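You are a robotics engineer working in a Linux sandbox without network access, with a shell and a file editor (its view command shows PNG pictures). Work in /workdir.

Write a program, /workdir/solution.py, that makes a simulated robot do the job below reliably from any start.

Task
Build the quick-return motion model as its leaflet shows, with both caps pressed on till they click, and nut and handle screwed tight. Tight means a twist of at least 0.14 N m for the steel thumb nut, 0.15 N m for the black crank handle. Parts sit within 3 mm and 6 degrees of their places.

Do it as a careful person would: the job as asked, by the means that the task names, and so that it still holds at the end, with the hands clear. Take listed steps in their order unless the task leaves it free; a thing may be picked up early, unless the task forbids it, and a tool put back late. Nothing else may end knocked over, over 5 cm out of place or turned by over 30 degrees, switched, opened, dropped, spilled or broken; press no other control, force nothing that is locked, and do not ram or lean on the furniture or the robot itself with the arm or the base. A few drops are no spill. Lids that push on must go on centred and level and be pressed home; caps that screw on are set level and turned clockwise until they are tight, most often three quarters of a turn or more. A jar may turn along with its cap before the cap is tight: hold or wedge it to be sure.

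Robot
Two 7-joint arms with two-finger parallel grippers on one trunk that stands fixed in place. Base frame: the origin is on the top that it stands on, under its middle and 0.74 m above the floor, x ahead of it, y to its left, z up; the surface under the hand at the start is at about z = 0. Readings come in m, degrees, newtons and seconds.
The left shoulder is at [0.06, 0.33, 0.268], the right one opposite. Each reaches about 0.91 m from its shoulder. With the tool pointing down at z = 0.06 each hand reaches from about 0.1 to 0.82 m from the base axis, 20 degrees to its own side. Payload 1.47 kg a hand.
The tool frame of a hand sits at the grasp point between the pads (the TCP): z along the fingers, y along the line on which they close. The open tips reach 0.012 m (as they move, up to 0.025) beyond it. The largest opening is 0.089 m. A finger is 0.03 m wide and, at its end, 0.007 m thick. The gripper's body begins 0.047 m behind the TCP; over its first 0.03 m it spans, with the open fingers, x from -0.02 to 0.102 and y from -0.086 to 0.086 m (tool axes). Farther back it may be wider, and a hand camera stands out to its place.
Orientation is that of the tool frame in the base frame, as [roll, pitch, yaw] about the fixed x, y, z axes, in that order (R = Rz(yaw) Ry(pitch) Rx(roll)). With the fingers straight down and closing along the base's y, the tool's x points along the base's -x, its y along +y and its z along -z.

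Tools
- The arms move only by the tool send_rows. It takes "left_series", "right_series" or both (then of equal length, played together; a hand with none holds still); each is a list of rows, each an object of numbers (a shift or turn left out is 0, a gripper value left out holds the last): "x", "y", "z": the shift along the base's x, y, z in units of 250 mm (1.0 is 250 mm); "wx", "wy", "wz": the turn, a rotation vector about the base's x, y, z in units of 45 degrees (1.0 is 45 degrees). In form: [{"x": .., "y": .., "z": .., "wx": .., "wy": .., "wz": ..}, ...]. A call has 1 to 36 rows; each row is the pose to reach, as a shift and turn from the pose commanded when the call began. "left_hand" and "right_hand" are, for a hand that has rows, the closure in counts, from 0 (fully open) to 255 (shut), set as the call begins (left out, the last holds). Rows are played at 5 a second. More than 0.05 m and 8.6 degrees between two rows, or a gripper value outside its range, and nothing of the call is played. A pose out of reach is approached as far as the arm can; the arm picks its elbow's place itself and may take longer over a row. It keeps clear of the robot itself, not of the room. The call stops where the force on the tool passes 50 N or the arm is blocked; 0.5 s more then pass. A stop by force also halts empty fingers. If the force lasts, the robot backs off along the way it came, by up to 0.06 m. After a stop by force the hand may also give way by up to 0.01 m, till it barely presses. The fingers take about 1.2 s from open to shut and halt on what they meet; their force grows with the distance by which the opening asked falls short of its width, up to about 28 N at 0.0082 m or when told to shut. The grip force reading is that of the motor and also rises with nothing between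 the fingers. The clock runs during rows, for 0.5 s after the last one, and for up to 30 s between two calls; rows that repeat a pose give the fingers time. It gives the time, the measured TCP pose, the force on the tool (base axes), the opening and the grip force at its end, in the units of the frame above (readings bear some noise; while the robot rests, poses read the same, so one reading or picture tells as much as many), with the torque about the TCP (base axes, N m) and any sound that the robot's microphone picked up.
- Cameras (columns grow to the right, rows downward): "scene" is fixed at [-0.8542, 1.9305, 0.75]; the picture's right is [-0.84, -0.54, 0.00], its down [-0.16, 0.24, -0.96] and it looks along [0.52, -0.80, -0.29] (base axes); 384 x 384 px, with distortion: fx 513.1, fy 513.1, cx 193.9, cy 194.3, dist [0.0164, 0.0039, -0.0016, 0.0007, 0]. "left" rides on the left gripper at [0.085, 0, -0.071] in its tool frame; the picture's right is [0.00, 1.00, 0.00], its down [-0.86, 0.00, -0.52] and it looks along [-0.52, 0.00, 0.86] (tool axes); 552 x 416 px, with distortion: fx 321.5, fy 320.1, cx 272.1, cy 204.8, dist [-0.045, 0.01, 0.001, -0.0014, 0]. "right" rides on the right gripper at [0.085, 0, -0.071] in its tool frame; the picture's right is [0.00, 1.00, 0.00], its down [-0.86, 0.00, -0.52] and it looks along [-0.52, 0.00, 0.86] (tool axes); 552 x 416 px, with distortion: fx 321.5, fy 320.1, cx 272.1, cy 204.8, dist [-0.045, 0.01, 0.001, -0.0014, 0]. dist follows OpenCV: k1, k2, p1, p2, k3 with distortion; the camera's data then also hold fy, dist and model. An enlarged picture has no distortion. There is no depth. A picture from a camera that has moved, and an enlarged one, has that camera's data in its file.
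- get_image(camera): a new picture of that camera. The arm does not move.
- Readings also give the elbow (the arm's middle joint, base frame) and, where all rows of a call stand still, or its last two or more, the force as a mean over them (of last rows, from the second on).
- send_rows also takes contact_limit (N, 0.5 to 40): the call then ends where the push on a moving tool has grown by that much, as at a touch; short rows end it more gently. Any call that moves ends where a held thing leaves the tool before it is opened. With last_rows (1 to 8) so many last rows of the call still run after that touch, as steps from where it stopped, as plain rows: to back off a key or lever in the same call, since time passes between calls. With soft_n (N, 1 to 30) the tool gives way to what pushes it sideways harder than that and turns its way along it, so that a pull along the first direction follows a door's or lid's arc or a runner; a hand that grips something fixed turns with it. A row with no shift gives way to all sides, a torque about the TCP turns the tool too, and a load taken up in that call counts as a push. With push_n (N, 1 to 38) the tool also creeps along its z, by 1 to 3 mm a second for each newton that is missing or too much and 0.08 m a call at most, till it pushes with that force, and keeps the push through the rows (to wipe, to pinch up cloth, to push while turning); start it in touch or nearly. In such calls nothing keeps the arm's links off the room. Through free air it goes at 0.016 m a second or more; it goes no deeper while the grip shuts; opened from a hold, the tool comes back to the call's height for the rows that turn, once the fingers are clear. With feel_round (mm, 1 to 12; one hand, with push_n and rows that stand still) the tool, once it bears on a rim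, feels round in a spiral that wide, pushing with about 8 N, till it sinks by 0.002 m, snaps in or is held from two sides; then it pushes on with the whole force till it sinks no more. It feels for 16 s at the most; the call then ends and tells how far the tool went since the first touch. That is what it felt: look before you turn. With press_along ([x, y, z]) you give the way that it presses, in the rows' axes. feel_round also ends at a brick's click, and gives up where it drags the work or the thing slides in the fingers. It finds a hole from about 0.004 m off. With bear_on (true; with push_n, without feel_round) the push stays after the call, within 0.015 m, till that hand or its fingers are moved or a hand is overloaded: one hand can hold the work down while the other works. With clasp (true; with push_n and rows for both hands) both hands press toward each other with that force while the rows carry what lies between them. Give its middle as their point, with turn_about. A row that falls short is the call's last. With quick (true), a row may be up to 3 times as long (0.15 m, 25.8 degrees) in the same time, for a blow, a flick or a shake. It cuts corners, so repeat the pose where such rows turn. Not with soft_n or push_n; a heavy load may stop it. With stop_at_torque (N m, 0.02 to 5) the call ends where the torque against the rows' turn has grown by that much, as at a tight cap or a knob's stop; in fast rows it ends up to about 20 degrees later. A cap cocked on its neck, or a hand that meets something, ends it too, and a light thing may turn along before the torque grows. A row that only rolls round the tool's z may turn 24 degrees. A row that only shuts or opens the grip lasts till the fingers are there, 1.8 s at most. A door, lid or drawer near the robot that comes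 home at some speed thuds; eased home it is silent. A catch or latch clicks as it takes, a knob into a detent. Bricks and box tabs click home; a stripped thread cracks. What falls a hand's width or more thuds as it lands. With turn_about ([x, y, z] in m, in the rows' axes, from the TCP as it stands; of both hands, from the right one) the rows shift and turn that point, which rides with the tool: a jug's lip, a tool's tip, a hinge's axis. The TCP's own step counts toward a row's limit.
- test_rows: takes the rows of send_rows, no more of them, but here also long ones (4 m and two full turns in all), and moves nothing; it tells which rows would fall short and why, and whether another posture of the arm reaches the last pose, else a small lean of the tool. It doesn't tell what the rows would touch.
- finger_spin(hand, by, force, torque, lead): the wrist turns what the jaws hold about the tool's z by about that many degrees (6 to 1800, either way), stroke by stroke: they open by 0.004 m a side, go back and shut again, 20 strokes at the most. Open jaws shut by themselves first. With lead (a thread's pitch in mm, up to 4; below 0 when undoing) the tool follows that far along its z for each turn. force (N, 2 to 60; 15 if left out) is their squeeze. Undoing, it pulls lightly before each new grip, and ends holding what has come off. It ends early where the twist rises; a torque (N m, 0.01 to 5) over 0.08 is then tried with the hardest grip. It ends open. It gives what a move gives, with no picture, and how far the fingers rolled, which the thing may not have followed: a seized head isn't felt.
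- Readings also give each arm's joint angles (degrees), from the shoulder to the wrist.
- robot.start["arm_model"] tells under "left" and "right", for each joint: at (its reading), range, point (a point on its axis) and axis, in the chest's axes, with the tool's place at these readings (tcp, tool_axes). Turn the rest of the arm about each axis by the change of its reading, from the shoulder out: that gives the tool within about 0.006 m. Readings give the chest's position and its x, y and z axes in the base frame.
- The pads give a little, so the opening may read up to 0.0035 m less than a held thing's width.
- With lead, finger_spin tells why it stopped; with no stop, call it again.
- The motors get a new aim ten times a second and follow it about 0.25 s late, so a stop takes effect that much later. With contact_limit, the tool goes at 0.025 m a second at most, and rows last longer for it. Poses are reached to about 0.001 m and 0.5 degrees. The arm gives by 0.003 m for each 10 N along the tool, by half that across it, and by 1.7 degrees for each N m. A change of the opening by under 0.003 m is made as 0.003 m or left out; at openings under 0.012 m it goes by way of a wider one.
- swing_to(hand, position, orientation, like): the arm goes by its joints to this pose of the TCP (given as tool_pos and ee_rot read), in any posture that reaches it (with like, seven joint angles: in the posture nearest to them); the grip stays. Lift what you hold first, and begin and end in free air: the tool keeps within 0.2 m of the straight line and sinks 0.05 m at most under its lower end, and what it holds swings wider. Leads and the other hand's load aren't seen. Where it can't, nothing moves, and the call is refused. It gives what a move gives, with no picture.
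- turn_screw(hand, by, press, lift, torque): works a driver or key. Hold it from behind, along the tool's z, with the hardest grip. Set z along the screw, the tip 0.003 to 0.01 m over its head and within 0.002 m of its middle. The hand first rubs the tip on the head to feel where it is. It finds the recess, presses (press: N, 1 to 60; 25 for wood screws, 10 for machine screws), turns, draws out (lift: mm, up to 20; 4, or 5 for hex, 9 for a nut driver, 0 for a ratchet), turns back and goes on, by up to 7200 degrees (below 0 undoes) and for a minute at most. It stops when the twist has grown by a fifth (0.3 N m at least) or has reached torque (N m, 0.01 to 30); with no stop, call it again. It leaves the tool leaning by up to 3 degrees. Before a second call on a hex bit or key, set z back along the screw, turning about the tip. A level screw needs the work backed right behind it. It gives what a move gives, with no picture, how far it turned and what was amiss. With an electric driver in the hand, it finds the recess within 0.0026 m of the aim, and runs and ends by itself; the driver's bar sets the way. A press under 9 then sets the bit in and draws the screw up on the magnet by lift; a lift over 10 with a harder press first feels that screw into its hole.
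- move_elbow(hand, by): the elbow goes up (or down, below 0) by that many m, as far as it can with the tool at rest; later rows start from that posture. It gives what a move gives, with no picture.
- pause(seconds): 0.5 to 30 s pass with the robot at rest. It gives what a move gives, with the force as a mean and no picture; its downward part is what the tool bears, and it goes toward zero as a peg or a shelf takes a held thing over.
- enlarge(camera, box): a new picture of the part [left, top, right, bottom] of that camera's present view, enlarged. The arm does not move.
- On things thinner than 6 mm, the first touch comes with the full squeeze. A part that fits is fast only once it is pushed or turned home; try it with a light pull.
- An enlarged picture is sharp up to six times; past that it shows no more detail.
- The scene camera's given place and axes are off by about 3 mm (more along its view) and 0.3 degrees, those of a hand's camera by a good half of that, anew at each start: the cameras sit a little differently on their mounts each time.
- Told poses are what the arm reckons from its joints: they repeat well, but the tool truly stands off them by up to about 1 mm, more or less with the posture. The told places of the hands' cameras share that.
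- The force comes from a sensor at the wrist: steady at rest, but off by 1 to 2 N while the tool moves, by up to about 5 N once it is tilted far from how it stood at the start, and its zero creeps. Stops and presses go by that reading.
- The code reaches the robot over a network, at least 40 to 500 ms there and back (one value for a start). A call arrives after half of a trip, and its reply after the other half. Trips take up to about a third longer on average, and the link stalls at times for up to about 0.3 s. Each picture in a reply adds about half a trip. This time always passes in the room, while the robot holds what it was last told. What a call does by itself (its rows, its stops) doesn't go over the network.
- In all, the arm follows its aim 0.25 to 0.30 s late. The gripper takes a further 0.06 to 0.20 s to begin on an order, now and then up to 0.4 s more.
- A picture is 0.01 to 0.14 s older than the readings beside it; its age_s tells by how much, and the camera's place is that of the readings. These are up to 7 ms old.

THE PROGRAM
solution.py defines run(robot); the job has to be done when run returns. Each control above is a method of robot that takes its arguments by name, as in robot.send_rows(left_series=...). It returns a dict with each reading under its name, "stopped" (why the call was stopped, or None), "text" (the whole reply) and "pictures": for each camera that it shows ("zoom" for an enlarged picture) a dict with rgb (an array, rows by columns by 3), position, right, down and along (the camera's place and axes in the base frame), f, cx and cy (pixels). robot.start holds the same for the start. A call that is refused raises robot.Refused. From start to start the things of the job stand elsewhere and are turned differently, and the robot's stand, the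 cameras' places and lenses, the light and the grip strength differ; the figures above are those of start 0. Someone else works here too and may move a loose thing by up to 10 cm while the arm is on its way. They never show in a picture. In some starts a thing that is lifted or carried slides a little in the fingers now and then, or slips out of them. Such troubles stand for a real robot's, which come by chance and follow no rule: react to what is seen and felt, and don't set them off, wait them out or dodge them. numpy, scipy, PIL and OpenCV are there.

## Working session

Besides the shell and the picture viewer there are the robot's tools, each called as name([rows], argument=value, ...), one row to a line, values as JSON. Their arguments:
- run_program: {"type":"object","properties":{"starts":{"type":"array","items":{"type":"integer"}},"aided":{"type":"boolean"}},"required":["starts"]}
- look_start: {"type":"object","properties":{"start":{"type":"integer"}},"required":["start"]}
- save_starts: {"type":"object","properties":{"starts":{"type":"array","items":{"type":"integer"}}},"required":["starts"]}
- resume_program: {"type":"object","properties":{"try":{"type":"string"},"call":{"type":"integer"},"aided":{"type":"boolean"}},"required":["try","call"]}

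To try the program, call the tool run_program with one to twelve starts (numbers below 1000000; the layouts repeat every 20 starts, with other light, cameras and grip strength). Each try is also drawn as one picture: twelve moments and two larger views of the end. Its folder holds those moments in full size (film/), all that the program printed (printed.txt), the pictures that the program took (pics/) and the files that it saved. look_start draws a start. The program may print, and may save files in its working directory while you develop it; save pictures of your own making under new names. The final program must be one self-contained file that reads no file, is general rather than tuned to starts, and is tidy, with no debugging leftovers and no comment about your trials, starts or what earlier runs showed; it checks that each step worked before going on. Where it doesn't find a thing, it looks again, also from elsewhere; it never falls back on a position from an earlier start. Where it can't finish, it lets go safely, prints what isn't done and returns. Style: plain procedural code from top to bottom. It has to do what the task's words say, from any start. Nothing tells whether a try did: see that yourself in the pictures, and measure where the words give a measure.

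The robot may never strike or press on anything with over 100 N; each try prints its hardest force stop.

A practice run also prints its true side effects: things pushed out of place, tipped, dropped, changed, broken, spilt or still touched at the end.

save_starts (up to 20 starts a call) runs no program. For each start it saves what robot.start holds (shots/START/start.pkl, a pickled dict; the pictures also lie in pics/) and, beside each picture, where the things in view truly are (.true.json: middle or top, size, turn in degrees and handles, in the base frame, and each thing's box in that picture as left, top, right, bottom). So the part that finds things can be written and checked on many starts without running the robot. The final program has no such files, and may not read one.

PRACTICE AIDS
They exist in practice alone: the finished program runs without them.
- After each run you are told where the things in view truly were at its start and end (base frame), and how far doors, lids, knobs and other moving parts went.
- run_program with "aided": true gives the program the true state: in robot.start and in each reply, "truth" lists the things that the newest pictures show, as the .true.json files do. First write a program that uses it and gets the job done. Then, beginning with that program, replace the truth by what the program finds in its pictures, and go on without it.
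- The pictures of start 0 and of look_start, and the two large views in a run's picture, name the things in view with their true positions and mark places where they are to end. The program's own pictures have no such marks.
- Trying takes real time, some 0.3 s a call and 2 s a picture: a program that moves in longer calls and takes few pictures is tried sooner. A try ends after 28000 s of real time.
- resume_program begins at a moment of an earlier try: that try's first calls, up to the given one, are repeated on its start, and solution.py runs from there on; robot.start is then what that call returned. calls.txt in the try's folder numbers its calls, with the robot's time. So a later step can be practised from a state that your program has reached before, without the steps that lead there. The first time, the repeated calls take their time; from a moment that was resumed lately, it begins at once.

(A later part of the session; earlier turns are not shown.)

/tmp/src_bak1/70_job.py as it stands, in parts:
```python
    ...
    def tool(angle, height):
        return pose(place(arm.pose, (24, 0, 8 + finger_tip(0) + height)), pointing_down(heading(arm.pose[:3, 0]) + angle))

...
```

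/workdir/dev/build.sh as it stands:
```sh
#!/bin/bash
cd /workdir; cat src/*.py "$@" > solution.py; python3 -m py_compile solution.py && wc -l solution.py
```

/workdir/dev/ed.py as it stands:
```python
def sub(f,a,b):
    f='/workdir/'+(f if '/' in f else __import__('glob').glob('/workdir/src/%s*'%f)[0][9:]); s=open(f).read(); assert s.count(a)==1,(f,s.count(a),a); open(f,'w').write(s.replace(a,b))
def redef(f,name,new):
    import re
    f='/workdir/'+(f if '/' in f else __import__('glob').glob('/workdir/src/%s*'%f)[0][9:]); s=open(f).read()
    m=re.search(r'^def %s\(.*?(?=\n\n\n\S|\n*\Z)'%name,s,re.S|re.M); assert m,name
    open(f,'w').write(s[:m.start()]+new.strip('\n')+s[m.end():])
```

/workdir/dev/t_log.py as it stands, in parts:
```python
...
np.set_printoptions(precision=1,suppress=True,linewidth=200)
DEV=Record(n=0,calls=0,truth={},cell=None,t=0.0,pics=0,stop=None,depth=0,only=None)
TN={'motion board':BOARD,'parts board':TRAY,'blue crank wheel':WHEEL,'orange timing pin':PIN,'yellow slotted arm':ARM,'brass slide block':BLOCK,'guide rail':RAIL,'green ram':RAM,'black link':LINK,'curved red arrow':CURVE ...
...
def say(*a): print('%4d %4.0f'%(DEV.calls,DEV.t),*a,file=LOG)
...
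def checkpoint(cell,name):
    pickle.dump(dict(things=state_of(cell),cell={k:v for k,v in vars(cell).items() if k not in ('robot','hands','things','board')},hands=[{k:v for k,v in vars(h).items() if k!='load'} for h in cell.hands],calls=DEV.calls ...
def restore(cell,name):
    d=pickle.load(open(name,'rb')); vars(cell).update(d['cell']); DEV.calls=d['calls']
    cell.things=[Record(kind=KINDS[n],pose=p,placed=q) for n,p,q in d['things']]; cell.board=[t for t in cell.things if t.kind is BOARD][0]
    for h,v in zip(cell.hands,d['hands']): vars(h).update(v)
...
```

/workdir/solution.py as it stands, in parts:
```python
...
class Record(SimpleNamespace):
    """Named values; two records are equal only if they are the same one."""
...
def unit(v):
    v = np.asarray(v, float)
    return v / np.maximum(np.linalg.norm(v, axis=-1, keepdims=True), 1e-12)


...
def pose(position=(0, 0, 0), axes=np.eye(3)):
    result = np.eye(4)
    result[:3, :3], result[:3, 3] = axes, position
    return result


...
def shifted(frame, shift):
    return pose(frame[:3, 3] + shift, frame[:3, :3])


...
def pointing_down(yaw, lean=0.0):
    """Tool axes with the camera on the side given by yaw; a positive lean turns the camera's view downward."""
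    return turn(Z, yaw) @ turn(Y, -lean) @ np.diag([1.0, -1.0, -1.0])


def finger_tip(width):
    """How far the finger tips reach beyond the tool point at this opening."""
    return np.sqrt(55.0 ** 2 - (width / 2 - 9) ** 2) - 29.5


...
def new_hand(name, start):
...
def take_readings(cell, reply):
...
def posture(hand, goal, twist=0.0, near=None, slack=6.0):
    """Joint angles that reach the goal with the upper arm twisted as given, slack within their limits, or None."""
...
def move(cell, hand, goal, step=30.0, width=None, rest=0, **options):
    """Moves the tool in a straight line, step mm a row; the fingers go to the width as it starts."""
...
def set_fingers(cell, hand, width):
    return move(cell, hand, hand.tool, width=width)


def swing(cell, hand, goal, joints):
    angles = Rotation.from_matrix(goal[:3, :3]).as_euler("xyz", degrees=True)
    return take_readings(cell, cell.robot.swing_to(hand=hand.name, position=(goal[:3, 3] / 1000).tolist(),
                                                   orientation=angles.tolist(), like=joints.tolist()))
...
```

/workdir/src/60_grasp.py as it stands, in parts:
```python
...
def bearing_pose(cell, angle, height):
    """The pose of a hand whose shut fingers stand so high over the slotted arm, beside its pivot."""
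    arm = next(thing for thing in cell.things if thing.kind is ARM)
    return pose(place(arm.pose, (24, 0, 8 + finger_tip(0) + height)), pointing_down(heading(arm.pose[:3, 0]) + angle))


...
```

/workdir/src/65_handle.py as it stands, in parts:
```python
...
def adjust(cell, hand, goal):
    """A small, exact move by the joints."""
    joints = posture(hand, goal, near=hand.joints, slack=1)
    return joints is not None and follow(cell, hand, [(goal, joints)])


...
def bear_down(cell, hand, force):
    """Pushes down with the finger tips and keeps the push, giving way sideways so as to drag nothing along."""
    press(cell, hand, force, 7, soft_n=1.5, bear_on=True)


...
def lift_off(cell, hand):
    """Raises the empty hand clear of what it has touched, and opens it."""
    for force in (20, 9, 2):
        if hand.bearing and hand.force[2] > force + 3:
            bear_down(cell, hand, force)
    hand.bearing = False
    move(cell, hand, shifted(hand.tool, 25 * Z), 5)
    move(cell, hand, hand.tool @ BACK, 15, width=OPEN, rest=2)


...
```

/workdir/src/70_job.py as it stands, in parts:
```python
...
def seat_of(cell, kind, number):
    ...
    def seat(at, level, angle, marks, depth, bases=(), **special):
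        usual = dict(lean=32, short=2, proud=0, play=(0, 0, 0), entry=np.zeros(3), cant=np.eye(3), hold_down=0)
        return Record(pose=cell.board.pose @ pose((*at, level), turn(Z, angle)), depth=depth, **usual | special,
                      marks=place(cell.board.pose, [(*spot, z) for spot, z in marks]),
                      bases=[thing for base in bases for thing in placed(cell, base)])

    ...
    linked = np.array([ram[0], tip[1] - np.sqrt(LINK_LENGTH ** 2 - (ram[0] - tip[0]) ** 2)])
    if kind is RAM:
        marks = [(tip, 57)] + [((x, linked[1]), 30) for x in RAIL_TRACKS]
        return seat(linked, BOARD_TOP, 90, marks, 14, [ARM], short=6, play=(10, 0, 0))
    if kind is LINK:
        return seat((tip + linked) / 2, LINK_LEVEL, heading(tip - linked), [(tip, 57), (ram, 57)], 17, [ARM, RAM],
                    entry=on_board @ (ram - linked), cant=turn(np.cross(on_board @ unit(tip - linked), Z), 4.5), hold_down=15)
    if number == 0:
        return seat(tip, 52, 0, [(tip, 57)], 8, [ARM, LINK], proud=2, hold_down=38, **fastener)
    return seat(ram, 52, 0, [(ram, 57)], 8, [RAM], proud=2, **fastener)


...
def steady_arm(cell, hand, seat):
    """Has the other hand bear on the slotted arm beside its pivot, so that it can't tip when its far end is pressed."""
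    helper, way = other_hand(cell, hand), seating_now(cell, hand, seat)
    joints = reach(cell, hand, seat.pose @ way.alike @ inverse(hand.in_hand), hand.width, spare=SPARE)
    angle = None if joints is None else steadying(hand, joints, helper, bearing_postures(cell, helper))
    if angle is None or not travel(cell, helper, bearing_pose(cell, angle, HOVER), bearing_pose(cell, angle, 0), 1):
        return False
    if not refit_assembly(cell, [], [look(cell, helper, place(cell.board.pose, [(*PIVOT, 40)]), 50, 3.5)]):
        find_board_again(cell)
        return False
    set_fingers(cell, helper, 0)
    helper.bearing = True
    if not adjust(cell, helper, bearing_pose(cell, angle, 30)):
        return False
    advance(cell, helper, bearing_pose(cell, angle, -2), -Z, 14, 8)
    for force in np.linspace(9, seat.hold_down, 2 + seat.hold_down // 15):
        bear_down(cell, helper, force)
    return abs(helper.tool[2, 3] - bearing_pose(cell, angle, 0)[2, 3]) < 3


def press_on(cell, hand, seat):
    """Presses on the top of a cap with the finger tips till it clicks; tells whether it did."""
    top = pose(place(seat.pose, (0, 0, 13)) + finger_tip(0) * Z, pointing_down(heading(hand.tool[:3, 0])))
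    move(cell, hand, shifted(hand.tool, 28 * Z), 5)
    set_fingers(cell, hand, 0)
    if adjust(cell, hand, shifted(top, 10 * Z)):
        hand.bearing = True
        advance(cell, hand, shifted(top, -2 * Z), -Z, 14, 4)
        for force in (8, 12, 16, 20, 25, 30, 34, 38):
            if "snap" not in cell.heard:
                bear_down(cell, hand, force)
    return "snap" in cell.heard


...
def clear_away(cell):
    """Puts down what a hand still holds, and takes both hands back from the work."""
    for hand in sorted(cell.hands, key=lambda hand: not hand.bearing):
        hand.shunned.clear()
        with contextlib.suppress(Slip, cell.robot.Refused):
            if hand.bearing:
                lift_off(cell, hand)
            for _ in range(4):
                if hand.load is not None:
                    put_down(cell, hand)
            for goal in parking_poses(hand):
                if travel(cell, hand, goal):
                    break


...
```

resume_program(try="029_start1", call=319, aided=true)

```text
start 1: the program ran to its end; ended at 545 s after 49 calls; force stops 0; side effects: none; picture: runs/032_start1/film.png
truly, at the start (base frame, m): motion board middle [0.281, 0.054, 0.028], turned -87.0 degrees; blue crank wheel middle [0.206, 0.369, 0.027], turned -8.0 degrees; orange timing pin middle [0.359, 0.287, 0.026], turned -138.0 degrees; yellow slotted arm middle [0.457, 0.437, 0.02], turned -28.0 degrees; brass slide block middle [0.29, 0.29, 0.013], turned -7.0 degrees; guide rail middle [0.343, -0.209, 0.015], turned 11.0 degrees; guide rail middle [0.487, -0.375, 0.006], turned -93.0 degrees; green ram middle [0.474, -0.255, 0.03], turned -89.0 degrees; black link middle [0.225, -0.346, 0.021], turned -4.0 degrees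; curved red arrow middle [0.257, -0.189, 0.014], turned -135.0 degrees; double red arrow middle [0.345, -0.363, 0.014], turned -173.0 degrees; white push cap middle [0.226, 0.234, 0.007], turned -50.0 degrees; white push cap middle [0.478, 0.393, 0.015], turned 177.0 degrees; steel thumb nut middle [0.428, 0.36, 0.015], turned 112.0 degrees; black crank handle middle [0.333, 0.384, 0.019], turned 106.0 degrees; motion model leaflet middle [0.624, 0.04, 0.133], turned -90.0 degrees
truly, at the end (base frame, m): motion board middle [0.281, 0.054, 0.028], turned -87.0 degrees; blue crank wheel middle [0.312, 0.085, 0.038], turned -88.0 degrees; orange timing pin middle [0.279, 0.084, 0.026], turned -150.0 degrees; yellow slotted arm middle [0.333, 0.086, 0.048], turned -75.0 degrees; brass slide block middle [0.333, 0.086, 0.042], turned -75.0 degrees; guide rail middle [0.249, -0.012, 0.023], turned -87.0 degrees; guide rail middle [0.251, -0.052, 0.023], turned -87.0 degrees; green ram middle [0.287, -0.03, 0.038], turned -87.0 degrees; black link middle [0.323, -0.021, 0.048], turned 13.0 degrees; curved red arrow middle [0.257, -0.189, 0.014], turned -135.0 degrees; white push cap middle [0.226, 0.234, 0.007], turned -50.0 degrees; white push cap middle [0.478, 0.393, 0.015], turned 177.0 degrees; steel thumb nut middle [0.428, 0.36, 0.015], turned 112.0 degrees; motion model leaflet middle [0.624, 0.04, 0.133], turned -90.0 degrees; parts board middle [0.323, 0.41, 0.014], turned -81.0 degrees; parts board middle [0.315, -0.274, 0.009], turned -94.0 degrees
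CRASH
```

```bash
cd /workdir; cut -c1-260 runs/032_start1/log.txt
```

```text
 321    0 STEP link 0
 326  470  inspect link True [ 223.5 -346.8   20.6] s0.34 err [-1.5 -0.8 -0.4] tilt 0/0 cpu 1.5
 326  470  plan right cost 1.57 open +18 pitch 15 lean 15 yaw -4 at [ 1.6 -0.  -2.8] cpu 0.6
 330  480   adjust True res [0.43, 0.32, -0.41] 0.37
 332  484   advance left 0.4 F [0.4 0.2 0.4] off [-0.37, -0.3]
 333  486  grip True w 17.9/18.0
 336  490   load e0.70 d [-0.0, -0.09, -0.03] [-0.1  0.2 -0.2] err [-0.7  0.7 -0.8] tilt 0/0 cpu 0.2
 338  492   seat True board e0.67 d[-0.3  1.6  0.3] cpu 0.1
 340  496   adjust True res [0.11, -0.03, 0.34] 0.16
 342  502    . send_rows {'contact_limit': 8} | row 14 (left hand): TOUCH {} at [312.8 162.6  69.9] F [-0.2, 0.3, 0.7] M [-0.05, -0.05, 0.01] w 0.0 rot [179.9, 0.0, -30.0] 
 342  502   advance left 2.9 F [-0.2  0.3  0.7] off [0.65, -0.21]
 343  504    . send_rows {'push_n': np.float64(9.0)} |  {} at [313.2 162.1  70. ] F [-2.1, 1.1, 11.6] M [0.0, -0.04, 0.01] w 0.0 rot [-180.0, 0.0, -30.0] 
 344  506    . send_rows {'push_n': np.float64(12.0)} |  {} at [313.1 162.1  70. ] F [-1.1, 0.5, 13.0] M [0.0, 0.0, 0.01] w 0.0 rot [-180.0, -0.1, -30.0] 
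 345  508    . send_rows {'push_n': np.float64(15.0)} |  {} at [313.1 162.1  70. ] F [-0.6, 0.0, 14.5] M [0.02, 0.02, 0.02] w 0.0 rot [180.0, -0.2, -30.0] 
 345  508   steady True left height 1.0 [-0.6  0.  14.5]
 350  513   seat True board e0.68 d[ 0.6 -1.1  0.2] d arm e0.68 d[ 1.  -1.8 -0.2] ram e0.53 d[ 1.  -1.2 -0.2] cpu 0.7
 352  516   load e0.68 d [0.01, -0.0, -0.02] [0.  0.  0.2] err [-0.6 -0.4 -0.7] tilt 0/0 cpu 0.2
 353  518   adjust True res [0.13, -0.17, 0.11] 0.23
 354  521   advance left -0.1 F [ 0.5 -0.4 -0.5] off [0.43, 0.03]
 355  522   adjust True res [0.54, 0.04, -0.09] 0.23
 356  523   advance left -0.5 F [0.5 0.1 0. ] off [0.14, 0.04]
 357  524   adjust True res [0.02, 0.24, -0.08] 0.24
 358  527   advance left 0.5 F [ 0.4 -0.4  2.3] off [0.02, 0.54]
 358  527   slide_on True short 0 height -1.5 goal z 67.8 err [-1.3 -1.4  0.5] tilt 0/0
 362  534    . send_rows {'push_n': 9} |  {} at [312.7 162.8  70. ] F [-0.1, -0.4, 10.2] M [0.02, -0.01, 0.01] w 0.0 rot [180.0, -0.1, -30.0] 
 363  536    . send_rows {'push_n': 2} |  {} at [311.2 163.8  69.7] F [1.2, -1.1, 2.7] M [-0.02, -0.07, 0.0] w 0.0 rot [-180.0, 0.1, -30.0] 
 370  544   true_pose e0.69 d [ 0.3  0.5 -1. ] [-0.   0.2  0.3] err [-0.1 -0.9 -0.5] tilt 0/0 arm [0]
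 370  544  seated True e0.42 d [ 0.6  1.1 -0. ] truth vs seat err [-0.3 -1.4  0.5] tilt 0/0
 370  544 Traceback (most recent call last):
  File "solution.py", line 2525, in _
    try: f(robot)
         ~^^^^^^^
  File "solution.py", line 2391, in run
    if not open_steps(cell) or not fit_part(cell, *open_steps(cell)[0]):
                                   ~~~~~~~~^^^^^^^^^^^^^^^^^^^^^^^^^^^^
  File "solution.py", line 2446, in <lambda>
    f=globals()[name]; globals()[name]=lambda *a,**k:w(f,*a,**k)
                                                     ~^^^^^^^^^^
  File "solution.py", line 2515, in _
    checkpoint(cell,'c%04d.pkl'%DEV.calls); say('STEP',kind.name,number); r=f(cell,kind,number)
    ~~~~~~~~~~^^^^^^^^^^^^^^^^^^^^^^^^^^^^
  File "solution.py", line 2506, in checkpoint
    pickle.dump(dict(things=state_of(cell),cell={k:v for k,v in vars(cell).items() if k not in ('robot','hands','things','board')},hands=[{k:v for k,v in vars(h).items() if k!='load'} for h in cell.hands],calls=DEV.calls),open(name,'wb'))
    ~~~~~~~~~~~^^^^^^^^^^^^^^^^^^^^^^^^^^^^^^^^^^^^^^^^^^^^^^^^^^^^^^^^^^^^^^^^^^^^^^^^^^^^^^^^^^^^^^^^^^^^^^^^^^^^^^^^^^^^^^^^^^^^^^^^^^^^^^^^^^^^^^^^^^^^^^^^^^^^^^^^^^^^^^^^^^^^^^^^^^^^^^^^^^^^^^^^^^^^^^^^^^^^^^^^^^^^^^^^^^^^^^^^^^^^^^^
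_pickle.PicklingError: Can't pickle <class '<run_path>.Record'>: import of module '<run_path>' failed

 370  544 END real 154 cpu 6 rss 185
```

```bash
cd /workdir; python3 - <<'E'
exec(open('/workdir/dev/ed.py').read())
sub('dev/t_log.py',"('robot','hands','things','board')}","('robot','hands','things','board','latest')}")
sub('dev/t_log.py',"    checkpoint(cell,'c%04d.pkl'%DEV.calls); say(","    checkpoint(cell,'c%04d.pkl'%DEV.calls); say(")
sub('dev/t_log.py',"vars(cell).update(d['cell']); DEV.calls=d['calls']","vars(cell).update(d['cell']); DEV.calls=DEV.at or d['calls']")
sub('dev/t_log.py',"depth=0,only=None)","depth=0,only=None,at=None)")
E
cat > dev/conf.py <<'E'
DEV.resume='/workdir/runs/029_start1/c0321.pkl'; DEV.at=319
E
dev/build.sh dev/t_log.py
```

```text
2548 solution.py
```

resume_program(try="029_start1", call=319, aided=true)

```text
start 1: the program ran to its end; ended at 1308 s after 360 calls; force stops 0; side effects: none; picture: runs/033_start1/film.png
truly, at the start (base frame, m): motion board middle [0.281, 0.054, 0.028], turned -87.0 degrees; blue crank wheel middle [0.206, 0.369, 0.027], turned -8.0 degrees; orange timing pin middle [0.359, 0.287, 0.026], turned -138.0 degrees; yellow slotted arm middle [0.457, 0.437, 0.02], turned -28.0 degrees; brass slide block middle [0.29, 0.29, 0.013], turned -7.0 degrees; guide rail middle [0.343, -0.209, 0.015], turned 11.0 degrees; guide rail middle [0.487, -0.375, 0.006], turned -93.0 degrees; green ram middle [0.474, -0.255, 0.03], turned -89.0 degrees; black link middle [0.225, -0.346, 0.021], turned -4.0 degrees; curved red arrow middle [0.257, -0.189, 0.014], turned -135.0 degrees; double red arrow middle [0.345, -0.363, 0.014], turned -173.0 degrees; white push cap middle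 [0.226, 0.234, 0.007], turned -50.0 degrees; white push cap middle [0.478, 0.393, 0.015], turned 177.0 degrees; steel thumb nut middle [0.428, 0.36, 0.015], turned 112.0 degrees; black crank handle middle [0.333, 0.384, 0.019], turned 106.0 degrees; motion model leaflet middle [0.624, 0.04, 0.133], turned -90.0 degrees
truly, at the end (base frame, m): motion board middle [0.281, 0.054, 0.028], turned -87.0 degrees; blue crank wheel middle [0.311, 0.085, 0.038], turned -87.0 degrees; orange timing pin middle [0.278, 0.083, 0.026], turned -142.0 degrees; yellow slotted arm middle [0.333, 0.086, 0.049], turned -75.0 degrees; brass slide block middle [0.333, 0.086, 0.042], turned -74.0 degrees; guide rail middle [0.249, -0.012, 0.023], turned -87.0 degrees; guide rail middle [0.251, -0.052, 0.023], turned -87.0 degrees; green ram middle [0.286, -0.029, 0.038], turned -87.0 degrees; black link middle [0.323, -0.021, 0.048], turned 13.0 degrees; curved red arrow middle [0.255, 0.085, 0.022], turned -87.0 degrees; double red arrow middle [0.252, -0.084, 0.022], turned -87.0 degrees; white push cap middle [0.286, -0.029, 0.058], turned 33.0 degrees; white push cap middle [0.359, -0.013, 0.058], turned 130.0 degrees; steel thumb nut middle [0.306, 0.185, 0.051], turned 73.0 degrees; black crank handle middle [0.333, 0.086, 0.058], turned 42.0 degrees; parts board middle [0.323, 0.41, 0.014], turned -81.0 degrees
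The model is built: both caps clicked, and the nut and the handle are tight.
```

```bash
cd /workdir; sed -n '27,400p' runs/033_start1/log.txt | grep -v "adjust\|advance left\|  load" | cut -c1-200 | sed 's/send_rows//; s/M \[[^]]*\]//' | head -110
```

```text
 365  544    .  {'push_n': np.float64(9.0)} |  {} at [313.1 161.5  69.9] F [-0.6, 0.3, 8.9]  w 0.0 rot [-179.9, -0.2, -30.3] 
 366  546    .  {'push_n': np.float64(12.0)} |  {} at [313.2 161.4  69.9] F [-1.2, 0.8, 13.1]  w 0.0 rot [-179.9, -0.1, -30.3] 
 367  548    .  {'push_n': np.float64(15.0)} |  {} at [313.2 161.5  69.9] F [-0.6, 0.3, 14.7]  w 0.0 rot [-179.9, -0.1, -30.3] 
 367  548   steady True left height 0.4 [-0.6  0.3 14.7]
 372  551   seat True board e0.69 d[ 0.2 -0.3 -0.5] d arm e0.72 d[ 0.4 -0.7 -0.8] ram e0.55 d[-1.  -0.7 -1.7] cpu 0.7
 380  566   slide_on True short 0 height -1.4 goal z 67.2 err [-0.1 -0.4  0.5] tilt 0/0
 384  573    .  {'push_n': 9} |  {} at [312.8 161.7  69.9] F [0.7, -0.6, 7.6]  w 0.0 rot [-179.9, -0.1, -30.2] 
 385  575    .  {'push_n': 2} |  {} at [311.1 163.   70.1] F [1.0, -0.8, 2.7]  w 0.0 rot [-179.9, 0.1, -30.3] 
 392  583   true_pose e0.67 d [ 0.4  0.1 -1.7] [-0.3  4.  -0.1] err [ 0.3 -0.3 -0.2] tilt 4/4 arm [3]
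 392  583  seated True e0.30 d [-0.4 -0.2  0. ] truth vs seat err [-0.1 -0.4  1.5] tilt 0/4
 392  583 STEP push cap 0
 396  588  inspect push cap True [478.4 393.8  15.2] s0.61 err [0.4 0.8 0.2] tilt 0/0 cpu 1.0
 396  588  plan left cost 0.62 open +18 pitch 0 lean 0 yaw 15 at [0.  0.  1.5] cpu 2.0
 403  602  grip True w 15.6/16.0
 414  623  put_down True [450.1  53.8  80.4] lean 0
 419  628  inspect push cap True [450.3  53.5   7.5] s0.54 err [ 1.3 -0.5  0.5] tilt 0/0 cpu 1.0
 419  628  plan right cost 1.06 open +18 pitch 0 lean 0 yaw 45 at [0.  0.  1.5] cpu 0.6
 427  646  grip True w 16.1/16.0
 433  657   seat True board e0.60 d[ 0.3 -0.1  0.8] cpu 0.1
 438  668    .  {'push_n': np.float64(9.0)} |  {} at [314.7 160.7  70.1] F [-2.3, 1.3, 11.2]  w 0.0 rot [180.0, 0.0, 104.4] 
 439  670    .  {'push_n': np.float64(18.666666666666664)} |  {} at [314.6 160.7  70.1] F [-1.5, 0.7, 18.4]  w 0.0 rot [179.9, 0.0, 104.4] 
 440  672    .  {'push_n': np.float64(28.333333333333332)} |  {} at [314.6 160.7  70.1] F [-1.5, 0.8, 28.3]  w 0.0 rot [179.8, 0.0, 104.4] 
 441  674    .  {'push_n': np.float64(38.0)} |  {} at [314.6 160.7  70. ] F [-1.7, 1.0, 38.3]  w 0.0 rot [179.7, -0.1, 104.4] 
 441  674   steady True left height 0.3 [-1.7  1.  38.3]
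 445  678   seat True board e0.00 d[ 0. -0. -0.] d arm e0.73 d[ 0.2 -0.  -0.4] link e0.54 d[ 0.9  0.4 -1. ] cpu 0.6
 449  686   slide_on True short 0 height -0.3 goal z 81.3 err [ 0.  -1.  -0.2] tilt 0/0
 455  697    .  {'push_n': 8} |  {} at [359.8 -13.5  88.1] F [-0.1, -1.5, 8.0]  w 0.0 rot [-179.9, -0.2, 47.5] 
 456  699    .  {'push_n': 12} |  {} at [360.1 -13.3  87.6] F [1.0, -1.1, 12.5]  w 0.0 rot [179.9, -0.3, 47.4] 
 457  701    .  {'push_n': 16} |  {'heard': 'snap'} at [361.  -13.6  86.1] F [0.8, -1.6, 15.4]  w 0.0 rot [179.9, -0.4, 47.4] 
 457  701   press_on True height -4.0
 458  703    .  {'push_n': 9} |  {} at [359.8 -13.7  87.1] F [0.5, 0.6, 8.4]  w 0.0 rot [-180.0, -0.3, 47.4] 
 459  706    .  {'push_n': 2} |  {} at [358.4 -15.   87.6] F [1.5, 0.7, 2.0]  w 0.0 rot [-180.0, 0.0, 47.4] 
 462  711    .  {'push_n': 20} |  {} at [314.2 161.   70.1] F [1.2, -0.2, 18.6]  w 0.0 rot [-179.9, -0.2, 104.4] 
 463  713    .  {'push_n': 9} |  {} at [313.6 161.5  70.1] F [1.2, -0.8, 8.9]  w 0.0 rot [-180.0, 0.0, 104.5] 
 464  716    .  {'push_n': 2} |  {} at [311.  162.8  70. ] F [-0.3, -0.1, 3.3]  w 0.0 rot [-179.6, -0.4, 104.5] 
 466  719 STEP push cap 1
 470  727  inspect push cap True [226.6 234.    6.5] s0.73 err [ 0.6 -0.  -0.5] tilt 180/180 cpu 1.0
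 470  727  plan left cost 6.45 open +18 pitch 165 lean 15 yaw -91 at [-0.  -0.4  7.4] cpu 17.2
 477  758  grip True w 16.1/16.0
 488  778  put_down True [454.7 106.8  64.9] lean 50
 492  785  inspect push cap True [449.4  61.8   9.1] s0.45 err [ 1.4 -0.2  1.1] tilt 84/86 cpu 2.2
 492  785  plan left cost 4.08 open +18 pitch 75 lean 9 yaw -90 at [ 2.4 -4.1 14. ] cpu 5.6
 499  804  grip True w 16.1/16.0
 509  823  put_down True [455.1 112.4  52. ] lean 65
 514  831  inspect push cap True [450.5  54.3   8.1] s0.52 err [ 0.5 -0.7  1.1] tilt 0/0 cpu 1.1
 514  831  plan left cost 0.29 open +18 pitch 0 lean 0 yaw -30 at [0. 0. 0.] cpu 0.2
 521  843  grip True w 16.1/16.0
 528  851   seat True board e0.52 d[-0.3 -0.2 -0. ] ram e0.67 d[1.2 0.6 1.1] cpu 0.1
 532  858    .  {'contact_limit': 5} | row 15 (left hand): TOUCH {} at [287.6 -31.1  79.8] F [-0.1, -0.1, 0.5]  w 16.1 rot [-180.0, 0.5, -57.4] 
 532  858   slide_on True short 0 height 1.2 goal z 78.6 err [ 0.   0.6 -0.3] tilt 0/0
 537  867    .  {'contact_limit': 4} | row 13 (left hand): TOUCH {} at [287.3 -30.8  90.9] F [-0.2, -0.1, 0.2]  w 0.0 rot [-179.8, 0.0, -57.4] 
 538  869    .  {'push_n': 8} |  {} at [287.8 -31.2  90.5] F [-0.5, 0.2, 8.2]  w 0.0 rot [180.0, -0.2, -57.4] 
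 539  871    .  {'push_n': 12} |  {} at [287.8 -31.1  90.3] F [-0.5, 1.1, 11.8]  w 0.0 rot [180.0, -0.3, -57.4] 
 540  874    .  {'push_n': 16} |  {} at [287.9 -31.   90.2] F [-1.0, 0.7, 15.0]  w 0.0 rot [180.0, -0.5, -57.4] 
 541  876    .  {'push_n': 20} |  {} at [287.8 -30.9  90. ] F [-0.2, 0.9, 19.5]  w 0.0 rot [-179.9, -0.8, -57.3] 
 542  878    .  {'push_n': 25} |  {'heard': 'snap'} at [287.7 -30.8  89.1] F [-1.0, 1.0, 24.8]  w 0.0 rot [-180.0, -1.0, -57.4] 
 542  878   press_on True height -0.9
 543  880    .  {'push_n': 20} |  {} at [287.5 -30.6  89.2] F [1.0, -0.3, 20.4]  w 0.0 rot [-179.9, -1.0, -57.3] 
 544  882    .  {'push_n': 9} |  {} at [286.7 -29.3  89.5] F [1.0, -1.3, 8.6]  w 0.0 rot [180.0, -0.5, -57.3] 
 545  884    .  {'push_n': 2} |  {} at [285.9 -28.   89.5] F [-0.5, -1.9, 2.5]  w 0.0 rot [179.9, -0.1, -57.4] 
 547  888 STEP crank handle 0
 551  892  inspect crank handle True [333.9 384.1  19.6] s0.67 err [0.9 0.1 0.6] tilt 0/0 cpu 1.8
 551  892  plan left cost 0.38 open +17 pitch 0 lean 0 yaw 14 at [0.  0.  1.8] cpu 0.1
 558  906  grip True w 26.0/25.8
 565  914   seat True board e0.67 d[ 0.3  0.6 -0.2] wheel e0.60 d[-0.1  0.5  0. ] cpu 0.2
 569  923    .  {'contact_limit': 5} | row 16 (left hand): TOUCH {} at [335.1  85.4  77.7] F [1.2, -1.1, -0.4]  w 26.0 rot [180.0, 0.3, -42.5] 
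 569  923   slide_on True short 0 height 3.3 goal z 74.4 err [ 0.1  0.1 -3. ] tilt 0/1
 570  988    . finger_spin {'hand': 'left', 'by': 1800, 'force': 25, 'torque': 0.22, 'lead': 1.0} |  {'fingers rolled': '1050.0', 'strokes': '7'} at [334.5  85.3  75.4] F [0.1, -0.3, -0.7] M [0.04, 0.
 570  988       ['fingers rolled: 1050.0', 'strokes: 7']
 571 1013    . finger_spin {'hand': 'left', 'by': 1800, 'force': 25, 'torque': 0.22, 'lead': 1.0} | the twist at the wrist rose to the torque asked for {'fingers rolled': '47.0', 'strokes': '2'} at [3
 571 1013       ['fingers rolled: 47.0', 'strokes: 2', 'stopped: the twist at the wrist rose to the torque asked for']
 571 1013   screw_on True sank 2.9
 578 1020   true_pose e0.70 d [ 0.1 -0.3  0.1] [0.1 0.2 0.1] err [ 0.2 -0.2  0.1] tilt 0/0 arm [0]
 578 1020  seated True e0.21 d [ 0.1 -0.3  0. ] truth vs seat err [0.1 0.1 0. ] tilt 0/0
 578 1020 STEP thumb nut 0
 582 1025  inspect thumb nut True [428.8 360.8  15.6] s0.52 err [0.8 0.8 0.6] tilt 0/0 cpu 1.9
 582 1025  plan left cost 0.21 open +18 pitch 0 lean 0 yaw -1 at [0. 0. 2.] cpu 0.1
 589 1038  grip True w 21.6/21.4
 596 1046   seat True board e0.62 d[-0.2 -0.1  0. ] cpu 0.1
 600 1052    .  {'contact_limit': 5} | row 10 (left hand): TOUCH {} at [307.6 184.8  79.4] F [-0.1, -0.2, -0.3]  w 21.6 rot [179.8, 0.3, -27.1] 
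 600 1052   slide_on True short 0 height 7.2 goal z 72.2 err [ 1.1 -0.1 -5.5] tilt 0/0
 601 1116    . finger_spin {'hand': 'left', 'by': 1800, 'force': 25, 'torque': 0.22, 'lead': 1.0} |  {'fingers rolled': '1100.0', 'strokes': '7'} at [306.  184.7  74.2] F [0.0, -0.5, -0.5] M [0.06, -0
 601 1116       ['fingers rolled: 1100.0', 'strokes: 7']
 602 1179    . finger_spin {'hand': 'left', 'by': 1800, 'force': 25, 'torque': 0.22, 'lead': 1.0} |  {'fingers rolled': '900.0', 'strokes': '6'} at [306.2 184.4  71.4] F [-0.3, -0.5, -0.5] M [0.04, -0
 602 1179       ['fingers rolled: 900.0', 'strokes: 6']
 603 1204    . finger_spin {'hand': 'left', 'by': 1800, 'force': 25, 'torque': 0.22, 'lead': 1.0} | the twist at the wrist rose to the torque asked for {'fingers rolled': '131.0', 'strokes': '3'} at [
 603 1204       ['fingers rolled: 131.0', 'strokes: 3', 'stopped: the twist at the wrist rose to the torque asked for']
 603 1204   screw_on True sank 8.8
 610 1212   true_pose e0.62 d [-0.9  0.2  0.6] [0.3 0.1 0. ] err [0.2 0.1 1.1] tilt 0/0 arm [0]
 610 1212  seated True e0.20 d [-0.5  0.2  0. ] truth vs seat err [ 1.1 -0.1  0.5] tilt 0/0
 610 1212 STEP double arrow 0
 615 1216  inspect double arrow True [ 343.8 -362.7   12.4] s0.68 err [-1.2  0.3 -1.6] tilt 0/0 cpu 1.0
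 615 1216  plan right cost 1.57 open +18 pitch 0 lean 0 yaw -83 at [0.  0.  3.5] cpu 0.8
 623 1231  grip True w 12.7/13.0
 631 1240   seat True board e0.61 d[-0.5 -1.  -1.1] cpu 0.1
 636 1248    .  {'contact_limit': 5} | row 16 (right hand): TOUCH {} at [252.  -85.1  43.5] F [0.7, 0.3, 0.1]  w 12.7 rot [180.0, 0.3, 2.7] 
 636 1248   slide_on True short 0 height -0.1 goal z 43.6 err [-0.2 -1.1 -1.1] tilt 0/0
 645 1255   true_pose e0.70 d [-0.3 -0.2 -0.1] [-0.4  0.  -0. ] err [-0.5 -1.3 -1.2] tilt 0/0 arm [0]
 645 1255  seated True e0.70 d [-0.2 -0.2 -0. ] truth vs seat err [-0.2 -1.1 -1.1] tilt 0/0
 645 1255 STEP curved arrow 0
 650 1261  inspect curved arrow True [ 256.8 -189.8   13.7] s0.69 err [-0.2 -0.8 -0.3] tilt 0/0 cpu 1.3
 650 1261  plan right cost 1.55 open +18 pitch 0 lean 0 yaw 19 at [-26.7 -57.3   1.5] cpu 0.8
 657 1275  grip True w 15.1/14.6
 666 1289   seat True board e0.48 d[-0.4  0.4  0.4] cpu 0.1
 670 1296   slide_on True short 2 height -0.8 goal z 42.1 err [-0.6 -0.9 -1.6] tilt 0/1
 677 1304   true_pose e0.70 d [-0.3  0.5 -0.3] [ 0.6  0.2 -0.4] err [-0.9 -0.4 -0.9] tilt 1/0 arm [0]
 677 1304  seated True e0.67 d [-0.1  0.7 -0. ] truth vs seat err [-0.6 -0.9 -0.6] tilt 0/0
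 679 1308 END real 1668 cpu 61 rss 228
```

```bash
cd /workdir; cat > dev/x_press2.py <<'E'

def run(robot):
    cell = Record(robot=robot, heard="", hands=[new_hand(n, robot.start) for n in ("left", "right")])
    take_readings(cell, robot.start)
    np.set_printoptions(precision=1, suppress=True)
    hand = cell.hands[0]
    set_fingers(cell, hand, 0)
    for x, y, yaw in [(360, 170, 60)]:
        goal = pose((x, y, 16 + finger_tip(0)), pointing_down(yaw))
        up = shifted(goal, 100 * Z)
        swing(cell, hand, up, posture(hand, up))
        inward = unit((hand.points[0] - goal[:3, 3]) * (1, 1, 0))
        side = np.cross(Z, inward)
        def show(tag, r):
            f = hand.force - f0
            d = hand.tool[:3, 3] - goal[:3, 3]
            print(' ', tag, 'F in %.1f side %.1f z %.1f' % (f @ inward, f @ side, f[2]), 'd in %.2f side %.2f z %.2f' % (d @ inward, d @ side, d[2]), (r['stopped'] or '')[:20], '%.1f' % r['time'])
        for mode in ('swing0', 'swing2', 'up', 'tilt'):
            print(mode)
            g = shifted(goal, 8 * Z); swing(cell, hand, g, posture(hand, g, near=hand.joints))
            f0 = hand.force
            r = move(cell, hand, shifted(goal, -3 * Z), 1, contact_limit=4); show('touch', r)
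            for force in (9, 20, 35):
                r = move(cell, hand, hand.tool, rest=6, push_n=force, press_along=[0, 0, -1], soft_n=1.5, bear_on=True)
            show('bear', r)
            try:
                if mode.startswith('swing'):
                    g = shifted(hand.tool, int(mode[-1]) * Z); r = swing(cell, hand, g, posture(hand, g, near=hand.joints)); show('swing', r)
                for _ in range(4):
                    r = move(cell, hand, shifted(hand.tool, 3.5 * Z - (mode == 'tilt') * 1.1 * inward), 4); show('up', r)
            except robot.Refused as e:
                print('refused', e)
            move(cell, hand, shifted(hand.tool, 15 * Z), 4)
E
cat src/10* src/20* src/40* dev/x_press2.py > solution.py; python3 -m py_compile solution.py
```

```text
(no output)
```

run_program(starts=[1], aided=true)

```text
start 1: the program ran to its end; ended at 72 s after 44 calls; force stops 1, the hardest at 50 N; side effects: none; picture: runs/034_start1/film.png
truly, at the start (base frame, m): motion board middle [0.281, 0.054, 0.028], turned -87.0 degrees; blue crank wheel middle [0.206, 0.369, 0.027], turned -8.0 degrees; orange timing pin middle [0.359, 0.287, 0.026], turned -138.0 degrees; yellow slotted arm middle [0.457, 0.437, 0.02], turned -28.0 degrees; brass slide block middle [0.29, 0.29, 0.013], turned -7.0 degrees; guide rail middle [0.343, -0.209, 0.015], turned 11.0 degrees; guide rail middle [0.487, -0.375, 0.006], turned -93.0 degrees; green ram middle [0.474, -0.255, 0.03], turned -89.0 degrees; black link middle [0.225, -0.346, 0.021], turned -4.0 degrees; curved red arrow middle [0.257, -0.189, 0.014], turned -135.0 degrees; double red arrow middle [0.345, -0.363, 0.014], turned -173.0 degrees; white push cap middle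 [0.226, 0.234, 0.007], turned -50.0 degrees; white push cap middle [0.478, 0.393, 0.015], turned 177.0 degrees; steel thumb nut middle [0.428, 0.36, 0.015], turned 112.0 degrees; black crank handle middle [0.333, 0.384, 0.019], turned 106.0 degrees; motion model leaflet middle [0.624, 0.04, 0.133], turned -90.0 degrees
truly, at the end (base frame, m): motion board middle [0.281, 0.054, 0.028], turned -87.0 degrees; blue crank wheel middle [0.206, 0.369, 0.027], turned -8.0 degrees; yellow slotted arm middle [0.457, 0.437, 0.02], turned -28.0 degrees; guide rail middle [0.343, -0.209, 0.015], turned 11.0 degrees; guide rail middle [0.487, -0.375, 0.006], turned -93.0 degrees; green ram middle [0.474, -0.255, 0.03], turned -89.0 degrees; black link middle [0.225, -0.346, 0.021], turned -4.0 degrees; curved red arrow middle [0.257, -0.189, 0.014], turned -135.0 degrees; double red arrow middle [0.345, -0.363, 0.014], turned -173.0 degrees; white push cap middle [0.478, 0.393, 0.015], turned 177.0 degrees; steel thumb nut middle [0.428, 0.36, 0.015], turned 112.0 degrees; parts board middle [0.323, 0.41, 0.014], turned -81.0 degrees; motion model leaflet middle [0.624, 0.04, 0.133], turned -90.0 degrees; parts board middle [0.315, -0.274, 0.009], turned -94.0 degrees
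swing0
  touch F in 0.4 side 0.1 z 0.8 d in -1.16 side 0.06 z 0.34 stopped in row 11 (l 11.9
  bear F in 1.9 side 1.9 z 34.4 d in -0.67 side -0.02 z 0.34  18.3
  swing F in 0.1 side -0.0 z 0.5 d in -0.18 side 0.13 z 0.54  19.3
  up F in 0.2 side 0.1 z 0.2 d in -0.63 side 0.12 z 3.54  20.2
  up F in 0.1 side 0.2 z 0.0 d in -0.81 side 0.25 z 6.94  21.1
  up F in 0.4 side 0.3 z 0.1 d in -0.67 side -0.02 z 10.74  22.1
  up F in 0.4 side -0.0 z 0.2 d in -0.72 side 0.29 z 14.24  23.0
swing2
  touch F in 0.1 side -0.0 z 0.3 d in 0.80 side 0.20 z 0.34 stopped in row 11 (l 28.6
  bear F in 0.5 side 2.0 z 33.2 d in 0.58 side 0.19 z 0.34  35.0
  swing F in 0.3 side -0.2 z 0.1 d in 0.58 side -0.03 z 2.44  35.9
  up F in 0.2 side -0.2 z -0.1 d in 0.41 side -0.12 z 5.74  36.9
  up F in 0.3 side 0.1 z -0.4 d in 0.98 side 0.07 z 9.24  37.8
  up F in 0.2 side -0.1 z -0.4 d in 0.81 side -0.02 z 12.74  38.8
  up F in -0.1 side -0.3 z -0.2 d in 0.67 side 0.02 z 16.14  39.7
up
  touch F in 0.1 side 0.3 z -0.3 d in -0.81 side 0.25 z 0.34 stopped in row 11 (l 45.1
  bear F in 1.5 side 1.8 z 35.7 d in -0.99 side 0.15 z 0.34  51.5
  up F in -2.4 side 1.5 z 25.7 d in -0.90 side 0.20 z 0.34  52.4
  up F in -5.7 side 1.1 z 17.7 d in -0.81 side 0.25 z 0.34  53.4
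  up F in -5.5 side 0.7 z 10.3 d in 2.15 side 0.01 z 0.44  54.3
  up F in -3.2 side 0.1 z 5.5 d in 5.14 side 0.13 z 0.44  55.2
tilt
  touch F in -0.4 side -0.5 z 0.7 d in 0.22 side 0.01 z 0.54 stopped in row 11 (l 60.6
  bear F in -0.3 side -0.4 z 0.3 d in 0.72 side -0.07 z 0.64 stopped in row 4 (le 66.3
  up F in -0.3 side -0.3 z 0.2 d in -0.99 side 0.15 z 3.54  67.2
  up F in -0.1 side -0.4 z 0.1 d in -1.94 side 0.44 z 7.54  68.2
  up F in 0.0 side -0.4 z 0.0 d in -2.61 side 0.65 z 10.44  69.1
  up F in -0.2 side -0.3 z -0.1 d in -4.55 side -0.61 z 14.54  70.0
```

```bash
cd /workdir; python3 - <<'E'
exec(open('/workdir/dev/ed.py').read())
sub('65','''    for force in (20, 9, 2):
        if hand.bearing and hand.force[2] > force + 3:
            bear_down(cell, hand, force)
    hand.bearing = False
''','''    if hand.bearing:
        adjust(cell, hand, shifted(hand.tool, 1.5 * Z))  # a move by the joints takes the push off without dragging
    hand.bearing = False
''')
sub('70','''    for force in np.linspace(9, seat.hold_down, 2 + seat.hold_down // 15):
        bear_down(cell, helper, force)
    return abs(helper.tool[2, 3] - bearing_pose(cell, angle, 0)[2, 3]) < 3''','''    for force in (8, 15, 22, 27, 31, 34):
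        if force <= seat.hold_down:
            bear_down(cell, helper, force)
    return abs(helper.tool[2, 3] - bearing_pose(cell, angle, 0)[2, 3]) < 3 and helper.force[2] > seat.hold_down - 8''')
sub('70','hold_down=38','hold_down=34')
sub('70','(8, 12, 16, 20, 25, 30, 34, 38)','(8, 12, 16, 20, 24, 28, 31, 34, 37)')
E
: > dev/conf.py; dev/build.sh dev/t_log.py; free -g; nproc
```

```text
2548 solution.py
               total        used        free      shared  buff/cache   available
Mem:               3           0           3           0           0           3
Swap:              0           0           0
2
```

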